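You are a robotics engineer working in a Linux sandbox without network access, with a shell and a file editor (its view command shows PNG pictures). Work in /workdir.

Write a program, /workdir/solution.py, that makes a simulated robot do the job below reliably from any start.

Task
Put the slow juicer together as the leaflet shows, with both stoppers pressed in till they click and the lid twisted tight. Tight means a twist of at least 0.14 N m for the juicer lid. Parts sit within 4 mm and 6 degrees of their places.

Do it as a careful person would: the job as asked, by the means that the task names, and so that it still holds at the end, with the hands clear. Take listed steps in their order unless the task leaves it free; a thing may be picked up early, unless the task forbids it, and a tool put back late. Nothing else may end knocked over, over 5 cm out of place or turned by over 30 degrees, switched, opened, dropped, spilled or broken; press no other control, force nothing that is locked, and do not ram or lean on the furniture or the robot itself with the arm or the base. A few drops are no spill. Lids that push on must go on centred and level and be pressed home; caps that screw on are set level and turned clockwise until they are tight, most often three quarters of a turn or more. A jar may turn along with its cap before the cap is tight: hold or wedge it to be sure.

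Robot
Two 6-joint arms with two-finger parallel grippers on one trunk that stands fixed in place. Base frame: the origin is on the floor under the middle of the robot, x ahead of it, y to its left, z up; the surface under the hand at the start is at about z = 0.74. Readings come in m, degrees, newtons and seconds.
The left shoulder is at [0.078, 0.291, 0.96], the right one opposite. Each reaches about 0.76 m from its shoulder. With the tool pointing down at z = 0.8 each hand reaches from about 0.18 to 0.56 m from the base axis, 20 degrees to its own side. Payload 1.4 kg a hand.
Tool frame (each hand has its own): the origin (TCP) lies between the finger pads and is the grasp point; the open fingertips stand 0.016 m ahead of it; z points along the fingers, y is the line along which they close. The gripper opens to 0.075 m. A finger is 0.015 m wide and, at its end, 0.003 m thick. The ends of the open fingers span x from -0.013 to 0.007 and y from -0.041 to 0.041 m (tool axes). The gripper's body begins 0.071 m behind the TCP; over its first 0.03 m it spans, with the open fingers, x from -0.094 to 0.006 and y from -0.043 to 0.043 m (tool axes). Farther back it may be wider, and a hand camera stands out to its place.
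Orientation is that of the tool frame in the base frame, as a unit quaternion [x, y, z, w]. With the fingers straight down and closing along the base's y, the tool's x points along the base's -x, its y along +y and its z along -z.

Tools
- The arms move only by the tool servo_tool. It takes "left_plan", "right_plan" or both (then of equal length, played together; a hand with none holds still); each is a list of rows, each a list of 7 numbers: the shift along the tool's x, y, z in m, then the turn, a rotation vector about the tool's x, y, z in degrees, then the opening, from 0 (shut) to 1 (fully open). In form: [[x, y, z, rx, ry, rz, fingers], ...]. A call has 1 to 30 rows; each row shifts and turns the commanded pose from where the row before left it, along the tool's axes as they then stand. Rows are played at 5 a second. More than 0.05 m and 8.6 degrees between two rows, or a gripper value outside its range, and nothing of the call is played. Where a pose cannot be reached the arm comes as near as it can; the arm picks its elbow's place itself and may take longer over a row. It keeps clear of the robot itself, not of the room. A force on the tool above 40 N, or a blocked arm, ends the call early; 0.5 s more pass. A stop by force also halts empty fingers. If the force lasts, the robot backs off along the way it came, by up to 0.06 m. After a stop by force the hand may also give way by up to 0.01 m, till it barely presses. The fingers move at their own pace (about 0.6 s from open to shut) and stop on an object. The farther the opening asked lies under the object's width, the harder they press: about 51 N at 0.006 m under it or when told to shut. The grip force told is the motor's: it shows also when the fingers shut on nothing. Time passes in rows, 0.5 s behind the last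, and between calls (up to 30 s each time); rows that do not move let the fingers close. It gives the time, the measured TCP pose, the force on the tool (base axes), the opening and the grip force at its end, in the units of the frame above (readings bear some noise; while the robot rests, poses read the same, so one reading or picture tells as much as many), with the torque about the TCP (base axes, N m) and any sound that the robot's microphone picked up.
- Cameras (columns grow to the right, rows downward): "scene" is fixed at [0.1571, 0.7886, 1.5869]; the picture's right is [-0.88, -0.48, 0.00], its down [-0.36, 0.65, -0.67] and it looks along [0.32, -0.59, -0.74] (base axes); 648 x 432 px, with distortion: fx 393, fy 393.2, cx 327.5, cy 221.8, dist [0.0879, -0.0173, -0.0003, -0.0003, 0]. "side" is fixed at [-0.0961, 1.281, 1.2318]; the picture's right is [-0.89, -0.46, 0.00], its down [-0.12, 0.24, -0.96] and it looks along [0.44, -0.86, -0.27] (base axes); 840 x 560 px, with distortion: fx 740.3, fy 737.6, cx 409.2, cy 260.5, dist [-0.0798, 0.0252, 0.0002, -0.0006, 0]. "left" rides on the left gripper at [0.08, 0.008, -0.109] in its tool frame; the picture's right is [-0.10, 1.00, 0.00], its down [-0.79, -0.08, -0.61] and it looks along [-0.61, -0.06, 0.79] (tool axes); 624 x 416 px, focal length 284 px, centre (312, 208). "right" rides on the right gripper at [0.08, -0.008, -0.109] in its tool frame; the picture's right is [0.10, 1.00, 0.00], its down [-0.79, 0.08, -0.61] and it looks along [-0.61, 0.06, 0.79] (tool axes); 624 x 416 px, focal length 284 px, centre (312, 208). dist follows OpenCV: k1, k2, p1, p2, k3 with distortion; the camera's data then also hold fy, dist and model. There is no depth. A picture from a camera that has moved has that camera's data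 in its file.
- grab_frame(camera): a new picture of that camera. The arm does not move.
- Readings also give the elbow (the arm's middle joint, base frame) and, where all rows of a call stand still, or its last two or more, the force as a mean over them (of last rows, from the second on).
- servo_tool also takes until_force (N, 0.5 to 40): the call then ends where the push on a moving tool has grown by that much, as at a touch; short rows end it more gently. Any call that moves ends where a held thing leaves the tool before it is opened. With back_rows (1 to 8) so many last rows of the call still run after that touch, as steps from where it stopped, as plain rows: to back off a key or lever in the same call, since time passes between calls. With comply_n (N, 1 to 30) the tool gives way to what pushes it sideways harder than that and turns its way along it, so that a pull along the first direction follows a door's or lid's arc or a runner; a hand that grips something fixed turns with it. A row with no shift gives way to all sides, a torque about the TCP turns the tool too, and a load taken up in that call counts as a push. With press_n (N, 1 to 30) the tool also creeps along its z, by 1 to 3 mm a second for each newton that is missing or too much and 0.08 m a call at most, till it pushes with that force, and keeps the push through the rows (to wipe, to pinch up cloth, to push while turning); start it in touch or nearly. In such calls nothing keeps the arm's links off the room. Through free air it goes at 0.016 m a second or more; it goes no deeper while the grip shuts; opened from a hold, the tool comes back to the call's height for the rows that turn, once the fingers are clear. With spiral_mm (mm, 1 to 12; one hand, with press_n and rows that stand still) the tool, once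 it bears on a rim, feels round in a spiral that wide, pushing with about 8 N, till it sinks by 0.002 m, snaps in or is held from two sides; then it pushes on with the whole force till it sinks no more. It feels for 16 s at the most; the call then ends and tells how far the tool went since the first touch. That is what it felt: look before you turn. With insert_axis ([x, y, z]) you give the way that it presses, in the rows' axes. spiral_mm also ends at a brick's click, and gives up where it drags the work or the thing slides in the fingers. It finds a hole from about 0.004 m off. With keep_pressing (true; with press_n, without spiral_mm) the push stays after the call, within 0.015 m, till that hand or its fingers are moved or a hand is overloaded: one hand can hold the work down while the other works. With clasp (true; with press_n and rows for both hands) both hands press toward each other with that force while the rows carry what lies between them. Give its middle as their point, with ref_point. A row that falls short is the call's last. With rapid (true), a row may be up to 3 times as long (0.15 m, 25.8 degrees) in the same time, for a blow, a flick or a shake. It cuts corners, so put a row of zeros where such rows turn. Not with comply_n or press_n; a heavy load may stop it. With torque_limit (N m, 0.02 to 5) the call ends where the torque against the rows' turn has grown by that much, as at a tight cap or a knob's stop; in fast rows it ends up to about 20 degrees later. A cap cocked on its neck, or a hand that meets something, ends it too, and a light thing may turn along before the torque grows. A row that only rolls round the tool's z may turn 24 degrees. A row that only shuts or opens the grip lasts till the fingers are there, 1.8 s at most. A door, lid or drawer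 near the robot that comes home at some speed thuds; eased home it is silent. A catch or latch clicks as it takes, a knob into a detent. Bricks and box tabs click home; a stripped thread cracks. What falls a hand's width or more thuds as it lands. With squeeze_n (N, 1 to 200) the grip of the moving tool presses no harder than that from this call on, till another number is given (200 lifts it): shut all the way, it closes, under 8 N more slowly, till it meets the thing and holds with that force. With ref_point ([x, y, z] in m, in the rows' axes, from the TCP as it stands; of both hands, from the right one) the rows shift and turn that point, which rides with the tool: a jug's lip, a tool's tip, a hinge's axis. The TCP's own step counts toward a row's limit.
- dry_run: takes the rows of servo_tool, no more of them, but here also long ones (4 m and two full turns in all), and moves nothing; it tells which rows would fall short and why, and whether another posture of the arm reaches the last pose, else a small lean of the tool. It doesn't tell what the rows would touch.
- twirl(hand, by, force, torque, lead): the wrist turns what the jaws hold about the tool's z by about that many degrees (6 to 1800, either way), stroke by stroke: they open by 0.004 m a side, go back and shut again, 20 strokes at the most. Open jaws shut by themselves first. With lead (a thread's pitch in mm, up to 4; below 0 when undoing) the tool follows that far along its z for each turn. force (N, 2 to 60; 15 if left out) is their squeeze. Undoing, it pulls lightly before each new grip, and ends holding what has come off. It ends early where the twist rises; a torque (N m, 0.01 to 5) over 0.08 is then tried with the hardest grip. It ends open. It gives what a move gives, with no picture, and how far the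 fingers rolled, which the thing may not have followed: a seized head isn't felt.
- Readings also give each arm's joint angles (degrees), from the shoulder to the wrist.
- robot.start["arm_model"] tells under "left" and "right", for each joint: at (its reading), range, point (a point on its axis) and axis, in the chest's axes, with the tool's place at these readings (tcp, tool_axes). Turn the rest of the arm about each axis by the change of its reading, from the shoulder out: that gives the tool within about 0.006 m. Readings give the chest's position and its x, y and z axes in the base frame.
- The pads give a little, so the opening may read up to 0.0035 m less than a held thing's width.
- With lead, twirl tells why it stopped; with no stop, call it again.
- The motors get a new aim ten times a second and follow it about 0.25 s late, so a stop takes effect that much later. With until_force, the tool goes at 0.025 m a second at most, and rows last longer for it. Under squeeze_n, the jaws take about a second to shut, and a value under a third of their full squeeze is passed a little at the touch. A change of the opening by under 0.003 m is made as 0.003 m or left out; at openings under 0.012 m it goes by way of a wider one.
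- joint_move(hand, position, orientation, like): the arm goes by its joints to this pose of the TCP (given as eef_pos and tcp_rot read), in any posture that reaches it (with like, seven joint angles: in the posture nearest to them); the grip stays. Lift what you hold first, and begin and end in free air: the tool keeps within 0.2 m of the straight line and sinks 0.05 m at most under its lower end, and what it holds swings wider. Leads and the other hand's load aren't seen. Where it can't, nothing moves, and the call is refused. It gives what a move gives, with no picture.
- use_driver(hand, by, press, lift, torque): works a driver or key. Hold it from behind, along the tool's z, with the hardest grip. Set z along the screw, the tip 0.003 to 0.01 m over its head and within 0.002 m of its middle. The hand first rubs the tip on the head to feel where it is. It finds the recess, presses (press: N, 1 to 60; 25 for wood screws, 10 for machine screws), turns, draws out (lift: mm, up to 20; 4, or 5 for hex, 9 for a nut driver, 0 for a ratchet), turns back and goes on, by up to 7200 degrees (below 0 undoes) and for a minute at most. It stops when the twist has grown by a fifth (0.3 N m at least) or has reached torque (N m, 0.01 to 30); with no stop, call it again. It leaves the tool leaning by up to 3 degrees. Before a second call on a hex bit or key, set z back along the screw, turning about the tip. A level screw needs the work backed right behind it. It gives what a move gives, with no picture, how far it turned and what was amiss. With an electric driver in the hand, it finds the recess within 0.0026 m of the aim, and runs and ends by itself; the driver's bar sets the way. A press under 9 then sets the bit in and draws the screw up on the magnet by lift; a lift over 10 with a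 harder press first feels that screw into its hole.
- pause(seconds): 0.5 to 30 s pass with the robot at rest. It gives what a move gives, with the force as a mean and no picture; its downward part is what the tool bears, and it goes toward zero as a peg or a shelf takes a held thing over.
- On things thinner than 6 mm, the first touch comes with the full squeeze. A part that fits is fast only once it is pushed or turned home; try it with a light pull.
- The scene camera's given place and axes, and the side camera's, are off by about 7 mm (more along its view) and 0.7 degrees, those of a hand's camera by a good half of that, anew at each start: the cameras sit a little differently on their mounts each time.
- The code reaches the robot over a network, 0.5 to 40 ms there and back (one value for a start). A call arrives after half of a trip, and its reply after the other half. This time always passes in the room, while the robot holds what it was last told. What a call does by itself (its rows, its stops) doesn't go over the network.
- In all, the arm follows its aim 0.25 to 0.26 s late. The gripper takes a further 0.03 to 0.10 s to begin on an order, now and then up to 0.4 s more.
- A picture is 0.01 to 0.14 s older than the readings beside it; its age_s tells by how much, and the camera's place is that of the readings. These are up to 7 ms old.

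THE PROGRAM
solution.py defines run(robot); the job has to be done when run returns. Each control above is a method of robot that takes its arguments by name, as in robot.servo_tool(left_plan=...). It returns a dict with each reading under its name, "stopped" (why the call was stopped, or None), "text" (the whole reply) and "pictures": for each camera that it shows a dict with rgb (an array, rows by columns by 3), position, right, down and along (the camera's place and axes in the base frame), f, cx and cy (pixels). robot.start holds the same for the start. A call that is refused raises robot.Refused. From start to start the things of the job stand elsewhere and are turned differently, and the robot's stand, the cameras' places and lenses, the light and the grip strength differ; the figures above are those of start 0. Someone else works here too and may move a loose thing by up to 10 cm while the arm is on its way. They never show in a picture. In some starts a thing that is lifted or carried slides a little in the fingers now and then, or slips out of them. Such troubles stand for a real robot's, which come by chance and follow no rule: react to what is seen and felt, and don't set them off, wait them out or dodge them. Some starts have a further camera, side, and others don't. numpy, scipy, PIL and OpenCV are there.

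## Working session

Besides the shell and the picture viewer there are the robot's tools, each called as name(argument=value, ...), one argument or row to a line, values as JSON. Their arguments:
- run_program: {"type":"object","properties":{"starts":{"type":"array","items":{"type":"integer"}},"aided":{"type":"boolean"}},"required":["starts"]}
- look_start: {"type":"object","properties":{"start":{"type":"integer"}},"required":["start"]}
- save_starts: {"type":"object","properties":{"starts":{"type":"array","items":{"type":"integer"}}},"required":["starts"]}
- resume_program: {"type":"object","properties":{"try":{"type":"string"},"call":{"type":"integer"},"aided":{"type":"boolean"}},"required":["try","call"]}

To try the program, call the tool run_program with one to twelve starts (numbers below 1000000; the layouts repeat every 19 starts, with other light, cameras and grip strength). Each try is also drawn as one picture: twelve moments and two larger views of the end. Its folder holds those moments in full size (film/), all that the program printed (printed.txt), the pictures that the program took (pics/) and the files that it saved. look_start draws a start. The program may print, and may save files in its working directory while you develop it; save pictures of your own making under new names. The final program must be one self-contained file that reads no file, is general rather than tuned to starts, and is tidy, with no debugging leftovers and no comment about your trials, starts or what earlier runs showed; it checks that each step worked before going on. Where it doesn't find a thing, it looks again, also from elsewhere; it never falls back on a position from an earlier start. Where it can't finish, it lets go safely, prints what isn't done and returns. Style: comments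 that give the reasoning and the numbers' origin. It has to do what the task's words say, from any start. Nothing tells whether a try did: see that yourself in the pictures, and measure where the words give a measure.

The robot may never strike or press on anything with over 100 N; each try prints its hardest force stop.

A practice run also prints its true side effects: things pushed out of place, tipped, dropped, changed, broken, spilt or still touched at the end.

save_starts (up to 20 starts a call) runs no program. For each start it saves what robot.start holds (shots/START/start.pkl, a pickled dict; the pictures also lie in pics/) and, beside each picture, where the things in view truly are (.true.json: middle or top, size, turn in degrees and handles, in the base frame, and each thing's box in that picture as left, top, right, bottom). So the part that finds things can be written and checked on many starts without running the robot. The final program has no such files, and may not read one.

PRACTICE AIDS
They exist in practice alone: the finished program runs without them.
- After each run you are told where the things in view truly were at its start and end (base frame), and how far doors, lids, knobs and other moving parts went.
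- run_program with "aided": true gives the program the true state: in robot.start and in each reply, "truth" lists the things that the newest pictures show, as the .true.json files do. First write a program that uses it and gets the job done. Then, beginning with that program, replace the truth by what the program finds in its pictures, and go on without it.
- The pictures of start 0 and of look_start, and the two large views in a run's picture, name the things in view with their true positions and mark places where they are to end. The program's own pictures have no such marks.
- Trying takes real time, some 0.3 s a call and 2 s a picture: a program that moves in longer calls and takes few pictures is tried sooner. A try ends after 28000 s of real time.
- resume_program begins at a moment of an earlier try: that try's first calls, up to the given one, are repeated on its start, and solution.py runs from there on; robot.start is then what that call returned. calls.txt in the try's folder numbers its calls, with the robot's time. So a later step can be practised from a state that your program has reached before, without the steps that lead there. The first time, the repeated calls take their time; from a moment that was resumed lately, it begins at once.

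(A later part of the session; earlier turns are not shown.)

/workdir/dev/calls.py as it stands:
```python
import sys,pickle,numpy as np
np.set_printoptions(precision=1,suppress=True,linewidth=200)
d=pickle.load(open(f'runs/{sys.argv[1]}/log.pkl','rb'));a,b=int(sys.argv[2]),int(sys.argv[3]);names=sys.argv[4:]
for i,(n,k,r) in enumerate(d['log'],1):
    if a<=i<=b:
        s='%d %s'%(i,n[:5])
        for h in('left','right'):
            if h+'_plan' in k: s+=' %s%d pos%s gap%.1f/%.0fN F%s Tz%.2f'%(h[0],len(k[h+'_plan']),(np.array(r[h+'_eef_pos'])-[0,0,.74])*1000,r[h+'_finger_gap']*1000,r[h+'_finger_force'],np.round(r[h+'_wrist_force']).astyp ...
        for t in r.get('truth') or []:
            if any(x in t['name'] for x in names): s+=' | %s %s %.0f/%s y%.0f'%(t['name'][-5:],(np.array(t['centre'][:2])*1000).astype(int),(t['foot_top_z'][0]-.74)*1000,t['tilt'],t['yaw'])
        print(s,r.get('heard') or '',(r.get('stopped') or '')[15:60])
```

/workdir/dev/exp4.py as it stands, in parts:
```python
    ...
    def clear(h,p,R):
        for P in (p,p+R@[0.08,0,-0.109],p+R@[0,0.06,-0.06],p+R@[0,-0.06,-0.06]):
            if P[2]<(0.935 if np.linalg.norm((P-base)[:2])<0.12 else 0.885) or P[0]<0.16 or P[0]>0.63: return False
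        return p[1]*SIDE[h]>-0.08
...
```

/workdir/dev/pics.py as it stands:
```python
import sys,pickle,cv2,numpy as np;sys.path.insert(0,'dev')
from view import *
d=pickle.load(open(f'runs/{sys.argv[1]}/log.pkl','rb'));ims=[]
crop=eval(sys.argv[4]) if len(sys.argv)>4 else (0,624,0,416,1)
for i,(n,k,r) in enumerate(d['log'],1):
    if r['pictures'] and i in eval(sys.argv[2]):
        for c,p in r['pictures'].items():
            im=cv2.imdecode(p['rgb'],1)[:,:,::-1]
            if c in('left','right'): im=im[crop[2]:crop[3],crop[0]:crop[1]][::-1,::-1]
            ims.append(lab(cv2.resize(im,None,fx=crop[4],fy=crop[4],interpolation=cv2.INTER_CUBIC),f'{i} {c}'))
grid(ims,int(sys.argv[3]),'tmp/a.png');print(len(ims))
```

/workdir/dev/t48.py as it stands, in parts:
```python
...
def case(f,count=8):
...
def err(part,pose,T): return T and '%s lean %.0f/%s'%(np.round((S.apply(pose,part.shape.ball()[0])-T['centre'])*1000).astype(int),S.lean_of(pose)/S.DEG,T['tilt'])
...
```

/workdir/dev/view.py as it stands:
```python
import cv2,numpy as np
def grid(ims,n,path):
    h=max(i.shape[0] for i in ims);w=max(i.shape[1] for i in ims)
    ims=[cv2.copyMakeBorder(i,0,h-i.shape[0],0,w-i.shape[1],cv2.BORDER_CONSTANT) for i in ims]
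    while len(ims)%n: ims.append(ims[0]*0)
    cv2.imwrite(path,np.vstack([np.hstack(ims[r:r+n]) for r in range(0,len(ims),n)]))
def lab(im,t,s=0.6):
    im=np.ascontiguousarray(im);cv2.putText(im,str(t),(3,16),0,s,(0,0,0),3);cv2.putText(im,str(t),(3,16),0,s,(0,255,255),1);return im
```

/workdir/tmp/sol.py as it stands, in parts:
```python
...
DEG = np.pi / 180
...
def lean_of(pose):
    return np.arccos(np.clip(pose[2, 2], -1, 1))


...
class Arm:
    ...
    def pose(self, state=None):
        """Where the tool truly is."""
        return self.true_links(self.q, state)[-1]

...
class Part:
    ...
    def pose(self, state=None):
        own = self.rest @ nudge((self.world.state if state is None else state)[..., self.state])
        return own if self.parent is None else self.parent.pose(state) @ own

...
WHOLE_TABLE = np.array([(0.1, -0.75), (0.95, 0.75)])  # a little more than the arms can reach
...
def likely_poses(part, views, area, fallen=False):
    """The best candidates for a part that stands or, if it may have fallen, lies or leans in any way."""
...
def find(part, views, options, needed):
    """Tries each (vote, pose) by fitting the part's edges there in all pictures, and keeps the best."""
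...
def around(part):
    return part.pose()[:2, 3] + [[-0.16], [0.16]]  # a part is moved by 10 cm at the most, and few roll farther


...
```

```bash
cd /workdir/dev && cat t47.py t48.py t60.py; OMP_NUM_THREADS=1 timeout 300 python3 t47.py 057_start173 057_start174; ls ../tmp/cases | wc -l; cd ..; python3 dev/calls.py 057_start173 397 402 cage; python3 dev/pics.py 057_start173 "range(400,420)" 3 "(0,624,0,416,0.7)"
```

```text
# saves the searches after drops as small cases: tmp/cases/*.pkl
import sys,os,re;from build import load;from replay import *
S=load('aid','rec');os.makedirs('/workdir/tmp/cases',exist_ok=True)
for run in sys.argv[1:]:
    d=pickle.load(open(f'/workdir/runs/{run}/log.pkl','rb'));L=open(f'/workdir/runs/{run}/trace.txt').read().splitlines();name=None
    for i,l in enumerate(L):
        m=re.match(r'== \d+ (.*?) (left|right)',l)
        if m: name=m[1]
        m=re.match(r'  !! (\d+) \w+ Dropped',l)
        if not m: continue
        a=int(m[1]);e=next((x for x in L[i+1:] if 'sought' in x or 'nowhere' in x),None)
        if not e: continue
        b=int(re.search(r'\d+',e)[0]);n=max(k for k in d['marks'] if k<=a+1)
        log=[x for x in d['log'][a:b]]
        pickle.dump(dict(start=d['start'],mark=d['marks'][n],name=name,log=log,before=[x[2] for x in d['log'][:a] if 'left_eef_pos' in x[2]][-1]),open(f'/workdir/tmp/cases/{run}_{a:04d}_{name.replace(" ","")}.pkl','wb'));print(run,a,b,name)
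# the search after a drop, on saved cases.  usage: t48.py pattern [nviews] [-v]
import sys,time,glob;from build import load;from replay import *
S=load('aid','rec');np.set_printoptions(precision=2,suppress=True,linewidth=170)
def case(f,count=8):
    d=pickle.load(open(f,'rb'));m=d['mark']
    W=S.World(Fake(d['start']));W.table=m['table'];W.state=m['state'];W.covariance=m['cov'];by={**W.parts,**{a.name:a for a in W.arms},None:None}
    for k,x in m['parts'].items(): vars(W.parts[k]).update(x,parent=by[x['parent']])
    for a in W.arms: x=m['arms'][a.name];vars(a).update(x,load=None);a.read(d['before'])
    part=W.parts[d['name']]
    if f.split('/')[-1]>'04':
        h=max(W.arms,key=lambda h:h.length(h.q,h.posture(*S.PARKED)));part.put(S.shift(*h.pose()[:3,3]),S.IN_HAND)
    part.known=False;views=[];T=None;last=part.pose()
    for n,k,r in d['log']:
        if len(views)>=count: break
        if 'left_eef_pos' in r:
            for h in W.arms: h.read(r)
        ts=[t for t in r.get('truth') or [] if S.NAMES.get(t['name'])==part.name or 'stopper' in t['name'] and 'stopper' in part.name]
        others=[S.apply(p.pose(),p.shape.ball()[0]) for p in W.known_parts() if 'stopper' in p.name]
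        ts=[t for t in ts if 'stopper' not in t['name'] or all(np.linalg.norm(o-t['centre'])>.012 for o in others)]
        if ts: T=ts[0]
        for c,p in r['pictures'].items():
            p=dict(p,rgb=cv2.imdecode(p['rgb'],1));v=W.view(c,p);v.rgb=p['rgb'];W.study(v);views.append(v)
    b=next(t for t in d['start']['truth'] if t['name']=='juicer base')
    return W,part,views,T,last
def err(part,pose,T): return T and '%s lean %.0f/%s'%(np.round((S.apply(pose,part.shape.ball()[0])-T['centre'])*1000).astype(int),S.lean_of(pose)/S.DEG,T['tilt'])
if __name__=='__main__':
  for f in sorted(glob.glob('/workdir/tmp/cases/*%s*'%sys.argv[1])):
    W,part,views,T,last=case(f,int(sys.argv[2]) if len(sys.argv)>2 else 8);t0=time.time()
    opts=S.likely_poses(part,views,S.around(part),True);t1=time.time()
    if '-v' in sys.argv:
        for o in opts:
            st=(W.state.copy(),W.covariance.copy());ok=S.find(part,views,[o],.1)
            fits=[W.fit_part(v,part) for v in views]
            print('    %.2f'%o[0],err(part,o[1],T),'->',err(part,part.pose(),T),'Q%.2f'%getattr(part,'quality',0),' '.join('%.2f/%d'%(f.quality,f.support) for f in fits));W.state,W.covariance=st;part.known=False
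    ok=S.find(part,views,opts,.2)
    print(f[19:-4],ok,err(part,part.pose(),T),'Q%.2f'%getattr(part,'quality',0),len(opts),'opts %.0f+%.0f s'%(t1-t0,time.time()-t1),flush=True)
# draws the pictures of a case in which the part is in view. usage: t60.py pattern...
from t48 import *
from view import *
ims=[]
for pat in sys.argv[1:]:
    W,p,views,T,last=case(glob.glob('/workdir/tmp/cases/*%s*'%pat)[0],99);row=[]
    T=T or dict(centre=[.37,.32,.77],tilt=None)
    print(pat,'last',last[:3,3],'true',T['centre'],T['tilt'],len(views))
    for k,v in enumerate(views):
        P=S.apply(S.inv(W.camera(v)),np.array([T['centre']]));c=v.pixels(P)[0]
        if not v.shows(P)[0]: continue
        im=cv2.getRectSubPix(np.ascontiguousarray(v.rgb[:,:,::-1]),(200,200),(float(c[0]),float(c[1])))
        row.append((P[0,2],k,lab(np.ascontiguousarray(im[::-1,::-1] if v.arm else im),'%d %s %.2f'%(k,v.name[0],P[0,2]))))
    print('   in views',[r[1] for r in row])
    row=sorted(sorted(row,key=lambda r:r[0])[:8],key=lambda r:r[1]);ims+=[r[2] for r in row]+[np.zeros((200,200,3),np.uint8)]*(8-len(row))
grid(ims,8,'/workdir/tmp/a.png')
057_start173 400 468 cage
057_start174 441 459 juice stopper
63
397 servo l1 pos[364.7 123.5  76.7] gap4.1/32N F[1 0 0] Tz0.00 |  cage [369 178] 0/0 y-108  
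398 servo l5 pos[364.3 124.8 115.3] gap4.1/32N F[ 0  0 -1] Tz-0.01 |  cage [368 179] 38/0 y-108  
399 grab_ |  cage [368 179] 38/0 y-108  
400 servo l20 pos[366.   87.9 322.9] gap0.9/0N F[-2  1 -2] Tz0.01 |  cage [290  71] -2/78 y-105 thud 10 (left hand): the held thing left the tool;
401 servo l1 pos[366.2  88.2 322.9] gap11.0/0N F[0 0 0] Tz-0.01 |  cage [221 -22] 0/178 y0  
402 servo l7 pos[332.2 134.2 246.7] gap11.0/0N F[-1  0  0] Tz-0.02 |  cage [220 -47] 0/180 y-23  
10
```

View /workdir/tmp/a.png

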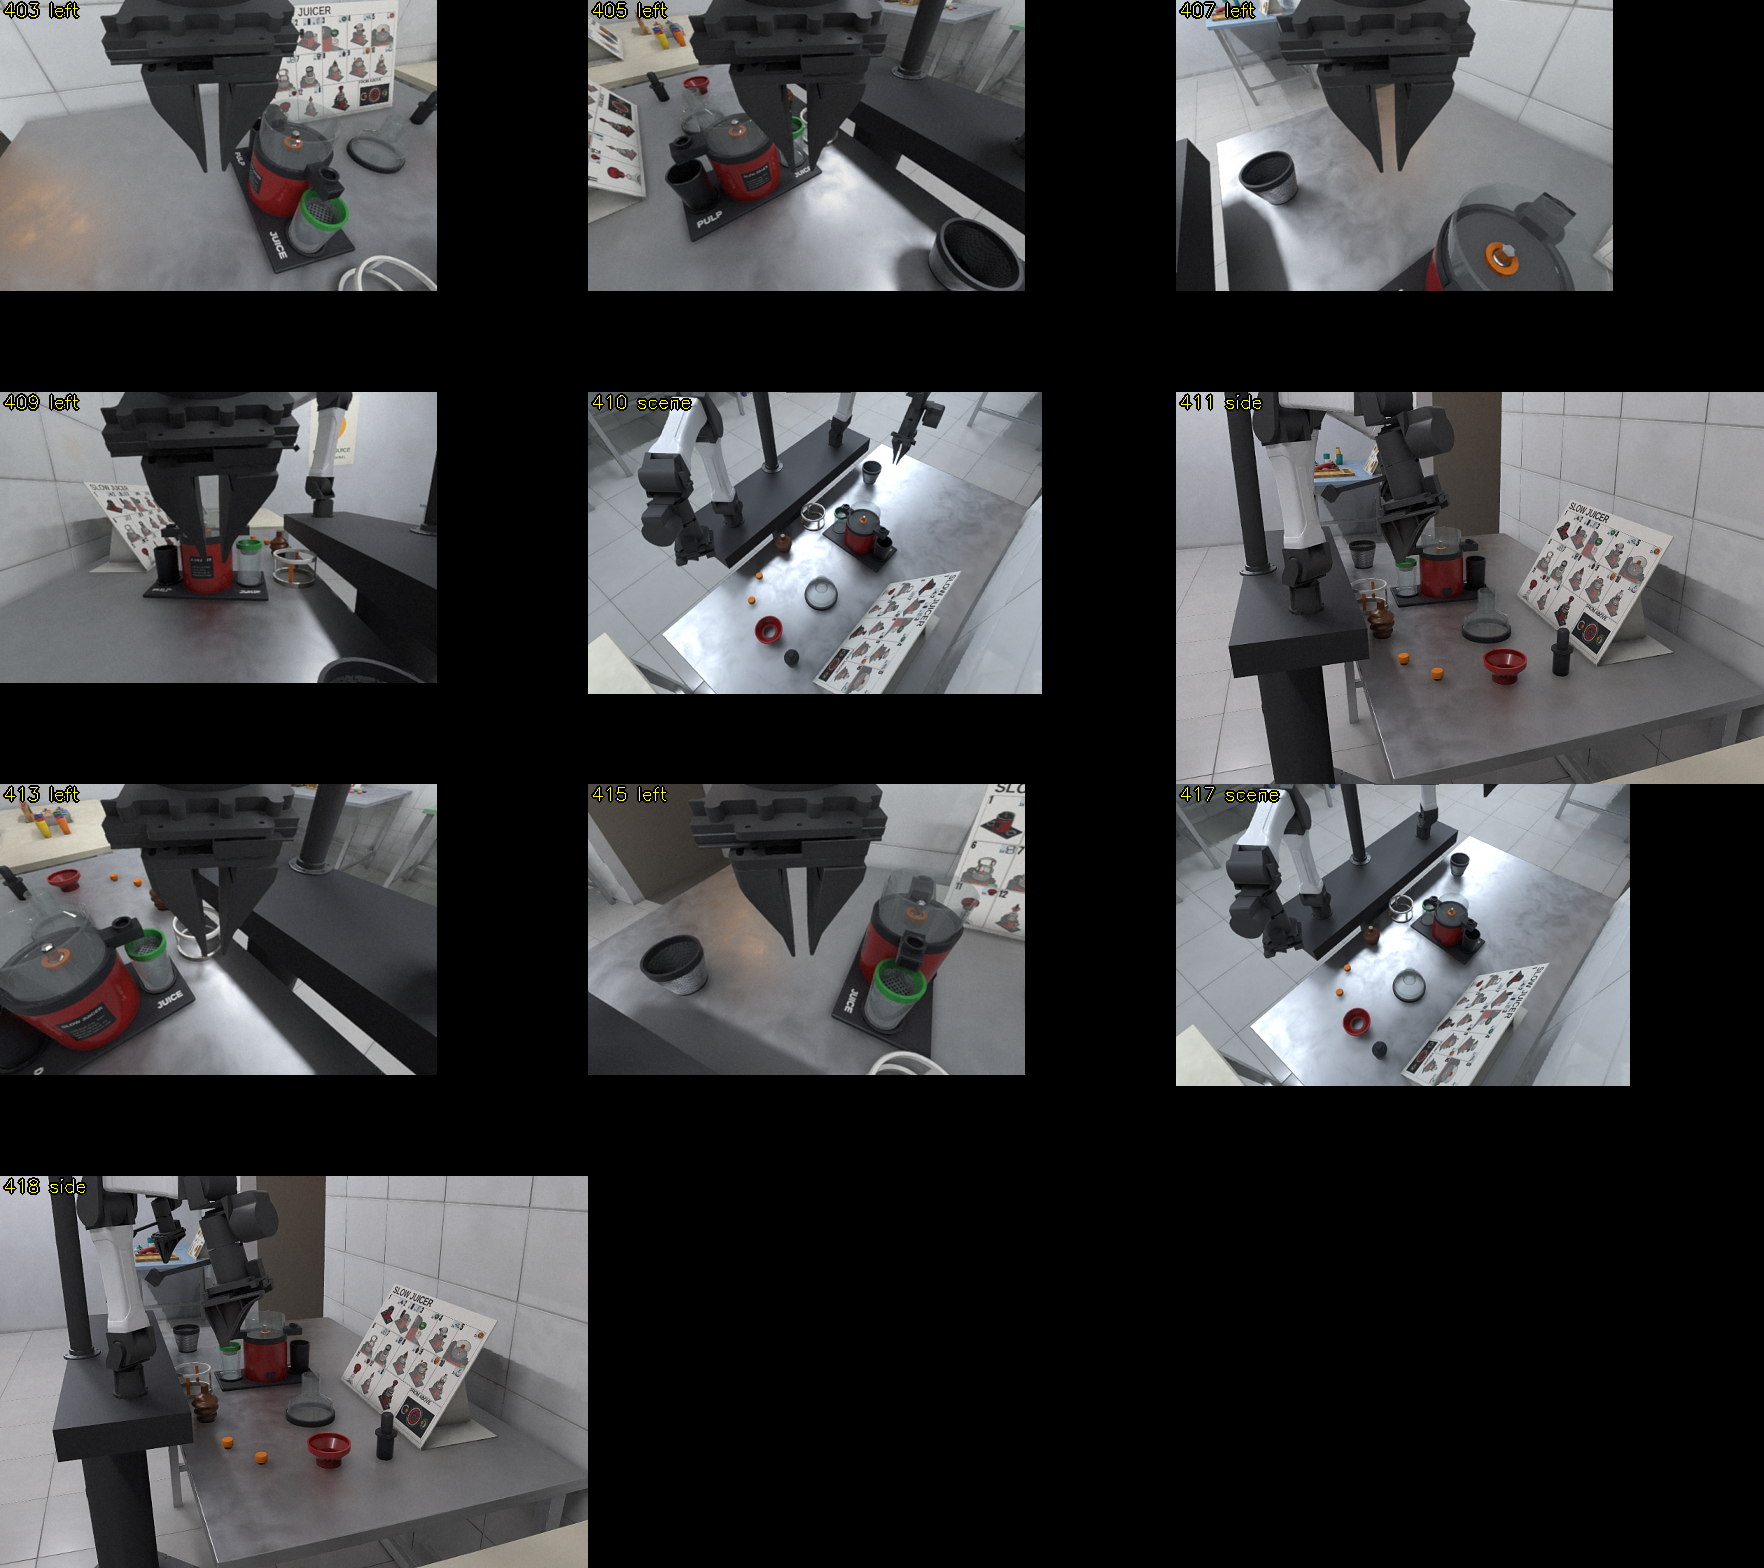

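```bash
cd /workdir/dev && cat > t66.py <<'E'
# options and fit qualities for a case. usage: pattern nviews [whole]
from t48 import *
globals().update({k:v for k,v in vars(S).items() if not k.startswith('__')})
W,p,views,T,last=case(glob.glob('/workdir/tmp/cases/*%s*'%sys.argv[1])[0],int(sys.argv[2]))
print(len(views),'views; falls',[round(lean_of(f)/DEG) for f in p.shape.falls],'last',last[:3,3],T and T['centre'])
opts=likely_poses(p,views,WHOLE_TABLE if 'whole' in sys.argv else around(p),True)
f0=W.fit_part;F=[]
def spy(*a,**k): r=f0(*a,**k);F.append(r);return r
W.fit_part=spy
for o in opts:
    st=(W.state.copy(),W.covariance.copy());F.clear();ok=find(p,views,[o],.05)
    Q=[]
    for k in range(0,len(F),len(views)):
        fs=F[k:k+len(views)];s=np.sqrt([f.support for f in fs]);Q.append((s@[f.quality for f in fs]/(s.sum()+5),fs))
    q,fs=max(Q,key=lambda x:x[0])
    print('%.2f'%o[0],err(p,o[1],T),'->',err(p,p.pose(),T),'Q%.2f'%q,' '.join('%.0f/%d'%(100*f.quality,f.support) for f in fs if f.support>30)[:90]);W.state,W.covariance=st;p.known=False
E
OMP_NUM_THREADS=1 timeout 280 python3 t66.py 057_start173 8 & OMP_NUM_THREADS=1 timeout 280 python3 t66.py 057_start173 99 whole > ../tmp/o.txt; wait; cat ../tmp/o.txt
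```

```text
8 views; falls [90, 90, 90, 90, 90, 180] last [0.36 0.09 1.06] [0.22, -0.047, 0.773]
0.26 [58 25 16] lean 90/180 -> [54 22 21] lean 89/180 Q0.14 12/204 7/202 17/136 42/31 17/206 15/118 12/172
0.25 [ 48 118  16] lean 90/180 -> [ 48 118  16] lean 90/180 Q0.10 4/275 5/83 8/158 10/302 16/262 11/171 13/88 16/195
0.24 [ 53 143  16] lean 90/180 -> [ 53 143  16] lean 90/180 Q0.08 4/392 5/171 9/217 9/402 10/301 11/207 10/85 13/180
0.23 [ 63 185  16] lean 90/180 -> [ 63 185  16] lean 90/180 Q0.08 7/291 7/147 11/365 2/320 4/339 8/265 18/132 20/125
0.23 [ 68 148  16] lean 90/180 -> [ 68 148  16] lean 90/180 Q0.10 8/270 5/228 14/398 11/168 10/308 9/259 16/114 14/150
0.15 [56 55  0] lean 0/180 -> [56 55  0] lean 0/180 Q0.11 6/229 8/178 11/189 14/237 15/66 15/94 12/193
0.13 [ 56 187   0] lean 0/180 -> [56 55  0] lean 0/180 Q0.04 4/328 0/134 1/343 6/264 2/276 2/306 8/118 13/199
0.13 [ 52 220   0] lean 0/180 -> [56 55  0] lean 0/180 Q0.03 4/249 2/302 1/94 1/330 3/316 2/308 7/135 6/185
0.13 [ 52 154   0] lean 0/180 -> [ 52 154   0] lean 0/180 Q0.05 2/352 6/327 4/161 1/212 5/269 5/274 7/80 15/201
0.12 [52 88  0] lean 0/180 -> [52 88  0] lean 0/180 Q0.08 6/265 0/37 8/154 8/292 6/220 6/158 11/78 17/202
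34 views; falls [90, 90, 90, 90, 90, 180] last [0.36 0.09 1.06] [0.22, -0.047, 0.773]
0.24 [-120 -349   16] lean 90/180 -> [-128 -348   22] lean 90/180 Q0.26 22/110 22/109
0.24 [-55 536  16] lean 90/180 -> [-55 536  16] lean 90/180 Q0.07 5/264 3/247 6/351 6/283 6/317 5/288 10/260 10/243 8/206 10/64 9/157 5/140 3/73 2/98 19/48 
0.24 [-120 -346   16] lean 90/180 -> [-120 -346   16] lean 90/180 Q0.23 19/50 29/130 30/127
0.23 [-120 -349   16] lean 90/180 -> [-128 -348   22] lean 90/180 Q0.19 15/102 15/102
0.23 [-120 -356   16] lean 90/180 -> [-120 -356   16] lean 90/180 Q0.13 17/50 14/155 15/163
0.17 [-62 540   0] lean 0/180 -> [-120 -356   16] lean 90/180 Q0.04 4/254 2/259 1/315 2/343 2/343 4/331 4/335 3/338 7/238 3/40 3/147 6/135 5/80 6/86 6/37 6/37
0.16 [-120 -374    0] lean 0/180 -> [-120 -374    0] lean 0/180 Q0.10 14/39 11/214 12/213 8/54 8/55
0.15 [ 20 301   0] lean 0/180 -> [-120 -374    0] lean 0/180 Q0.04 2/149 5/153 1/133 2/254 2/254 4/256 1/235 4/261 4/258 3/204 2/116 2/84 4/90 2/97 6/119 12/
0.15 [-79 586   0] lean 0/180 -> [-120 -374    0] lean 0/180 Q0.03 2/270 2/329 2/354 2/347 3/358 3/341 3/340 3/287 2/199 4/80 3/102 5/65 5/89
0.14 [-1 -3  0] lean 0/180 -> [-4 -1  0] lean 0/180 Q0.45 62/59 79/63 56/204 55/89 48/92 58/155 44/225 37/272 38/205 51/186 49/147 32/146 32/146 32/
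```

```bash
cd /workdir && awk '{print}' tmp/new48.txt | sed 's/ opts.*//' | awk '{ if ($0 ~ /False/ || $0 ~ /cage/ || $0 ~ /[ \[-][0-9][0-9]+[ \]].* lean/) print }' | cut -c1-100; ls tmp/cases | sed 's/.*_//' | sort | uniq -c | tr '\n' ' '; grep -h "slipped out" runs/03[0-9]*/trace.txt runs/04[01]*/trace.txt runs/049*/trace.txt runs/05*/trace.txt | wc -l;  ls runs/03[0-9]*/trace.txt runs/04[01]*/trace.txt runs/049*/trace.txt runs/05*/trace.txt | wc -l; grep -h -A6 "slipped out" runs/03[0-9]*/trace.txt runs/04[01]*/trace.txt runs/049*/trace.txt runs/05*/trace.txt | grep -E "sought|nowhere" | sed -E 's/ +sought [0-9]+ //; s/(at|off)\[.*foot/ /' | tr '\n' ';'
```

```text
034_start14_0207_cage True [-4 -2  0] lean 0/0 Q0.67 4
034_start4_0297_cage True [-3  1  0] lean 0/0 Q0.60 2
034_start7_0380_cage True [1 0 0] lean 0/0 Q0.56 6
036_start17_0355_auger False [-114  524  755] lean 0/78 Q0.00 12
036_start18_0949_pusher False [-330  210  766] lean 0/84 Q0.00 12
036_start4_0399_auger True [959 343 739] lean 87/78 Q0.27 12
041_start136_0196_sieve True [-10   1  -1] lean 54/54 Q0.50 6
      5 auger.pkl       2 bowl.pkl       5 cage.pkl       5 hopper.pkl       7 juicecup.pkl       5 juicestopper.pkl       2 lid.pkl       9 pulpcup.pkl       4 pulpstopper.pkl       5 pusher.pkl       4 screen.pkl       5 seal.pkl       5 sieve.pkl 22
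83
pulp stopper   0 tilt0 lean0;cage   0 tilt0 lean0;  !! 122 seek Trouble the pulp cup is nowhere to be seen;seal   -1 tilt169 lean0;  !! 531 seek Trouble the auger is nowhere to be seen;screen   0 tilt0 lean0;lid   0 tilt0 lean0;hopper   0 tilt0 lean0;seal   0 tilt0 lean0;seal   0 tilt180 lean2;pulp cup   0 tilt0 lean0;seal   -1 tilt31 lean29;sieve   -11 tilt54 lean54;pulp cup   12 tilt0 lean1;bowl   0 tilt0 yaw est-82 true-81 lean0;seal   0 tilt0 lean0;juice cup   -11 tilt88 lean87;juice cup   0 tilt0 lean3;sieve   0 tilt0 lean0;lid   0 tilt0 lean0;  !! 468 seek Trouble the cage is nowhere to be seen;juice stopper   -5 tilt90 lean94;
```

```bash
cd /workdir && ls && wc -l src/*.py && cp -r src tmp/src_ctx14_start && cat src/h_look.py
```

```text
dev
pics
runs
shots
solution.py
src
start0
tmp
truthlib.py
   112 src/a_math.py
   263 src/b_shapes.py
   159 src/c_arm.py
   218 src/d_vision.py
   201 src/e_world.py
   205 src/e_xfind.py
   240 src/f_hand.py
   224 src/g_plan.py
   146 src/h_look.py
   261 src/i_job.py
   114 src/j_base.py
   108 src/k_run.py
  2251 total

# ---------------------------------------------------------------------------
# Looking round.
# ---------------------------------------------------------------------------

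# Poses of the left hand (x, y, z, heading, tilt) from which its camera sees its half of the table from several
# sides; the right hand's are their mirror images. All are at the start's height, well over the parts.
SURVEY = [(0.22, 0.18, 1.01, 10, 10), (0.28, 0.12, 1.0, 50, -5), (0.25, 0.34, 1.01, 30, 5),
          (0.3, 0.36, 1.0, -65, 0), (0.24, 0.47, 1.01, -30, 20), (0.4, 0.4, 1.01, -30, 25),
          (0.46, 0.25, 1.03, 10, 25), (0.46, 0.1, 1.05, -20, 28)]
# Bold things are sought first: they calibrate the arms, and what they explain can't mislead the later searches.
SEARCH_ORDER = ["base", "hopper", "screen", "pulp cup", "pusher", "auger", "sieve", "lid", "pulp stopper",
                "juice stopper", "seal", "cage", "bowl", "leaflet", "juice cup"]
SURE = 0.42  # fit quality: the right part gives 0.45 to 0.7, a similar one in its place up to 0.4


def go_to(hand, *pose):
    goal = hand.posture(*pose)
    if hand.length(hand.q, goal) > 0.03:
        hand.travel(goal)


def room_views(world):
    return [world.view(name) for name in world.room_cameras]


def look_round(part, pose, distance, count):
    """Yields pictures from different sides of where the part may be, taken with an empty hand from about that far."""
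    world, target, options = part.world, apply(pose, part.shape.ball()[0]), []
    grids = np.meshgrid(HEADINGS, np.arange(-10, 51, 10) * DEG, distance * np.array([1, 1.3, 1.7]))
    heading, tilt, far = (grid.ravel() for grid in grids)
    tools = tool_at(*target, heading, tilt) @ shift(0.33 * far - 0.044, 0, -far)  # between fingertips and picture's rim
    for hand in world.arms:
        (q, room), eyes = hand.joints_for(tools), (tools @ hand.mount)[:, :3, 3]
        costs = far / distance + abs(tilt - 10 * DEG) + 0.5 * hand.length(hand.q, q)
        costs += 2 * world.hidden(apply(pose, (0, 0, part.shape.height)), eyes, part)
        usable = np.flatnonzero(room > 3 * DEG)
        for i in usable[hand.clearance(q[usable], hand.opening, later=True) > 0.025] if len(usable) else ():
            options.append([costs[i], hand, q[i], unit(eyes[i] - target)])
    for _ in range(count if options else 0):
        _, hand, q, side = min(options, key=lambda option: option[0])
        for option in options:
            option[0] += 3 * np.exp(-norm(option[3] - side) / 0.3) + 0.3 * (option[1] is not hand)
        try:
            go_to(hand.other, *PARKED)
            hand.travel(q)
        except Trouble:
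            continue
        yield world.view(hand.name)


def tour(world):
    """Pictures of the whole table from all cameras."""
    for hand in world.arms:
        hand.opening = 4 * MM  # nearly shut, the fingers hide least
        go_to(hand, *PARKED)
    views = room_views(world)
    for hand in world.arms:
        for pose in SURVEY:
            with suppress(Trouble):
                go_to(hand, *pose)
                views.append(world.view(hand.name))
        go_to(hand, *PARKED)
    return views


def studied(world, views):
    for view in views:
        world.study(view)
        yield view


def seek(part, views, area, fallen=False, guesses=()):
    """Looks again for a part that isn't known: closer at the likeliest places, each time content with less."""
    world, views = part.world, list(views)
    for needed in SURE, 0.37, 0.32:
        for _, pose in likely_poses(part, views, area, fallen)[:1 if needed == SURE else 2]:
            views += studied(world, look_round(part, pose, 0.17, 2))
        if find(part, views, likely_poses(part, views, area, fallen) + list(guesses), needed):
            return
        if area is not WHOLE_TABLE:
            area = WHOLE_TABLE
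            views += studied(world, tour(world))
    raise Trouble(f"the {part.name} is nowhere to be seen")


def survey(world):
    for hand in world.arms:
        world.fit_fingers(world.view(hand.name, world.robot.start["pictures"][hand.name]))
    views, parts = tour(world), [world.parts[name] for name in SEARCH_ORDER]
    for part in parts:
        if not find(part, views, likely_poses(part, views, WHOLE_TABLE), SURE) and part is world.base:
            seek(part, views, WHOLE_TABLE)
    for part in parts:
        if part.step and not part.known and not find(part, views, likely_poses(part, views, WHOLE_TABLE), SURE):
            seek(part, views, WHOLE_TABLE)
    world.table = footprint(np.vstack([apply(part.pose(), part.shape.skin) for part in parts if part.step]))


def around(part):
    return part.pose()[:2, 3] + [[-0.16], [0.16]]  # a part is moved by 10 cm at the most, and few roll farther


def spotted(part):
    """Tries to find a part that may have been moved without moving an arm, as it may be right by a hand."""
    world, missed, part.known = part.world, part.missed, False
    views = room_views(world) + [world.view(hand.name) for hand in world.arms]
    found = find(part, views, likely_poses(part, views, around(part)) + [(0.5, part.pose())], SURE)
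    part.known, part.missed = True, 0 if found else missed
    return found


def relocate(part):
    """Looks all round for a part that has been moved or dropped. Both hands have to be empty."""
    world, last, part.known = part.world, part.pose(), False
    for hand in world.arms:
        with suppress(Trouble):
            hand.back_off(TABLE + 0.15 - hand.pose()[Z, 3])
    # It may have stayed where it was, or have fallen or sunk onto its seat.
    over_seat, guesses = part.step and norm(offset_of(part)[:2]) < 0.03, [(0.5, last)]
    if part.step:
        guesses += [(0.5, seat_of(part))] + [(0.5, raised(last, -offset_of(part)[Z]))] * bool(over_seat)
    views = list(studied(world, look_round(part, last if over_seat else shift(*last[:2, 3], TABLE), 0.22, 4)))
    seek(part, views + room_views(world), around(part), part.step is not None, guesses)


def moved_parts(world):
    """Finds anew what the room cameras miss on the table. Returns the parts that have gone elsewhere."""
    for view in room_views(world):
        world.study(view)
    moved = []
    for part in world.known_parts():
        if part.missed and part.parent is None:
            before, empty_handed = part.pose(), not any(hand.load for hand in world.arms)
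            if not spotted(part) and part.missed > 2 and empty_handed and part.name != "leaflet":
                relocate(part)
                raise Trouble(f"the {part.name} had to be looked for")
            moved += [part] * bool(norm((part.pose() - before)[:3, 3]) > 0.01)
    return moved


def check_table(hand):
    """Someone may move any loose thing while an arm is on its way. That spoils the plan if it is near the hand."""
    for part in moved_parts(hand.world):
        if norm((part.pose() - hand.pose())[:2, 3]) < 0.15 + part.shape.radius:
            raise Trouble(f"the {part.name} has been moved")
```

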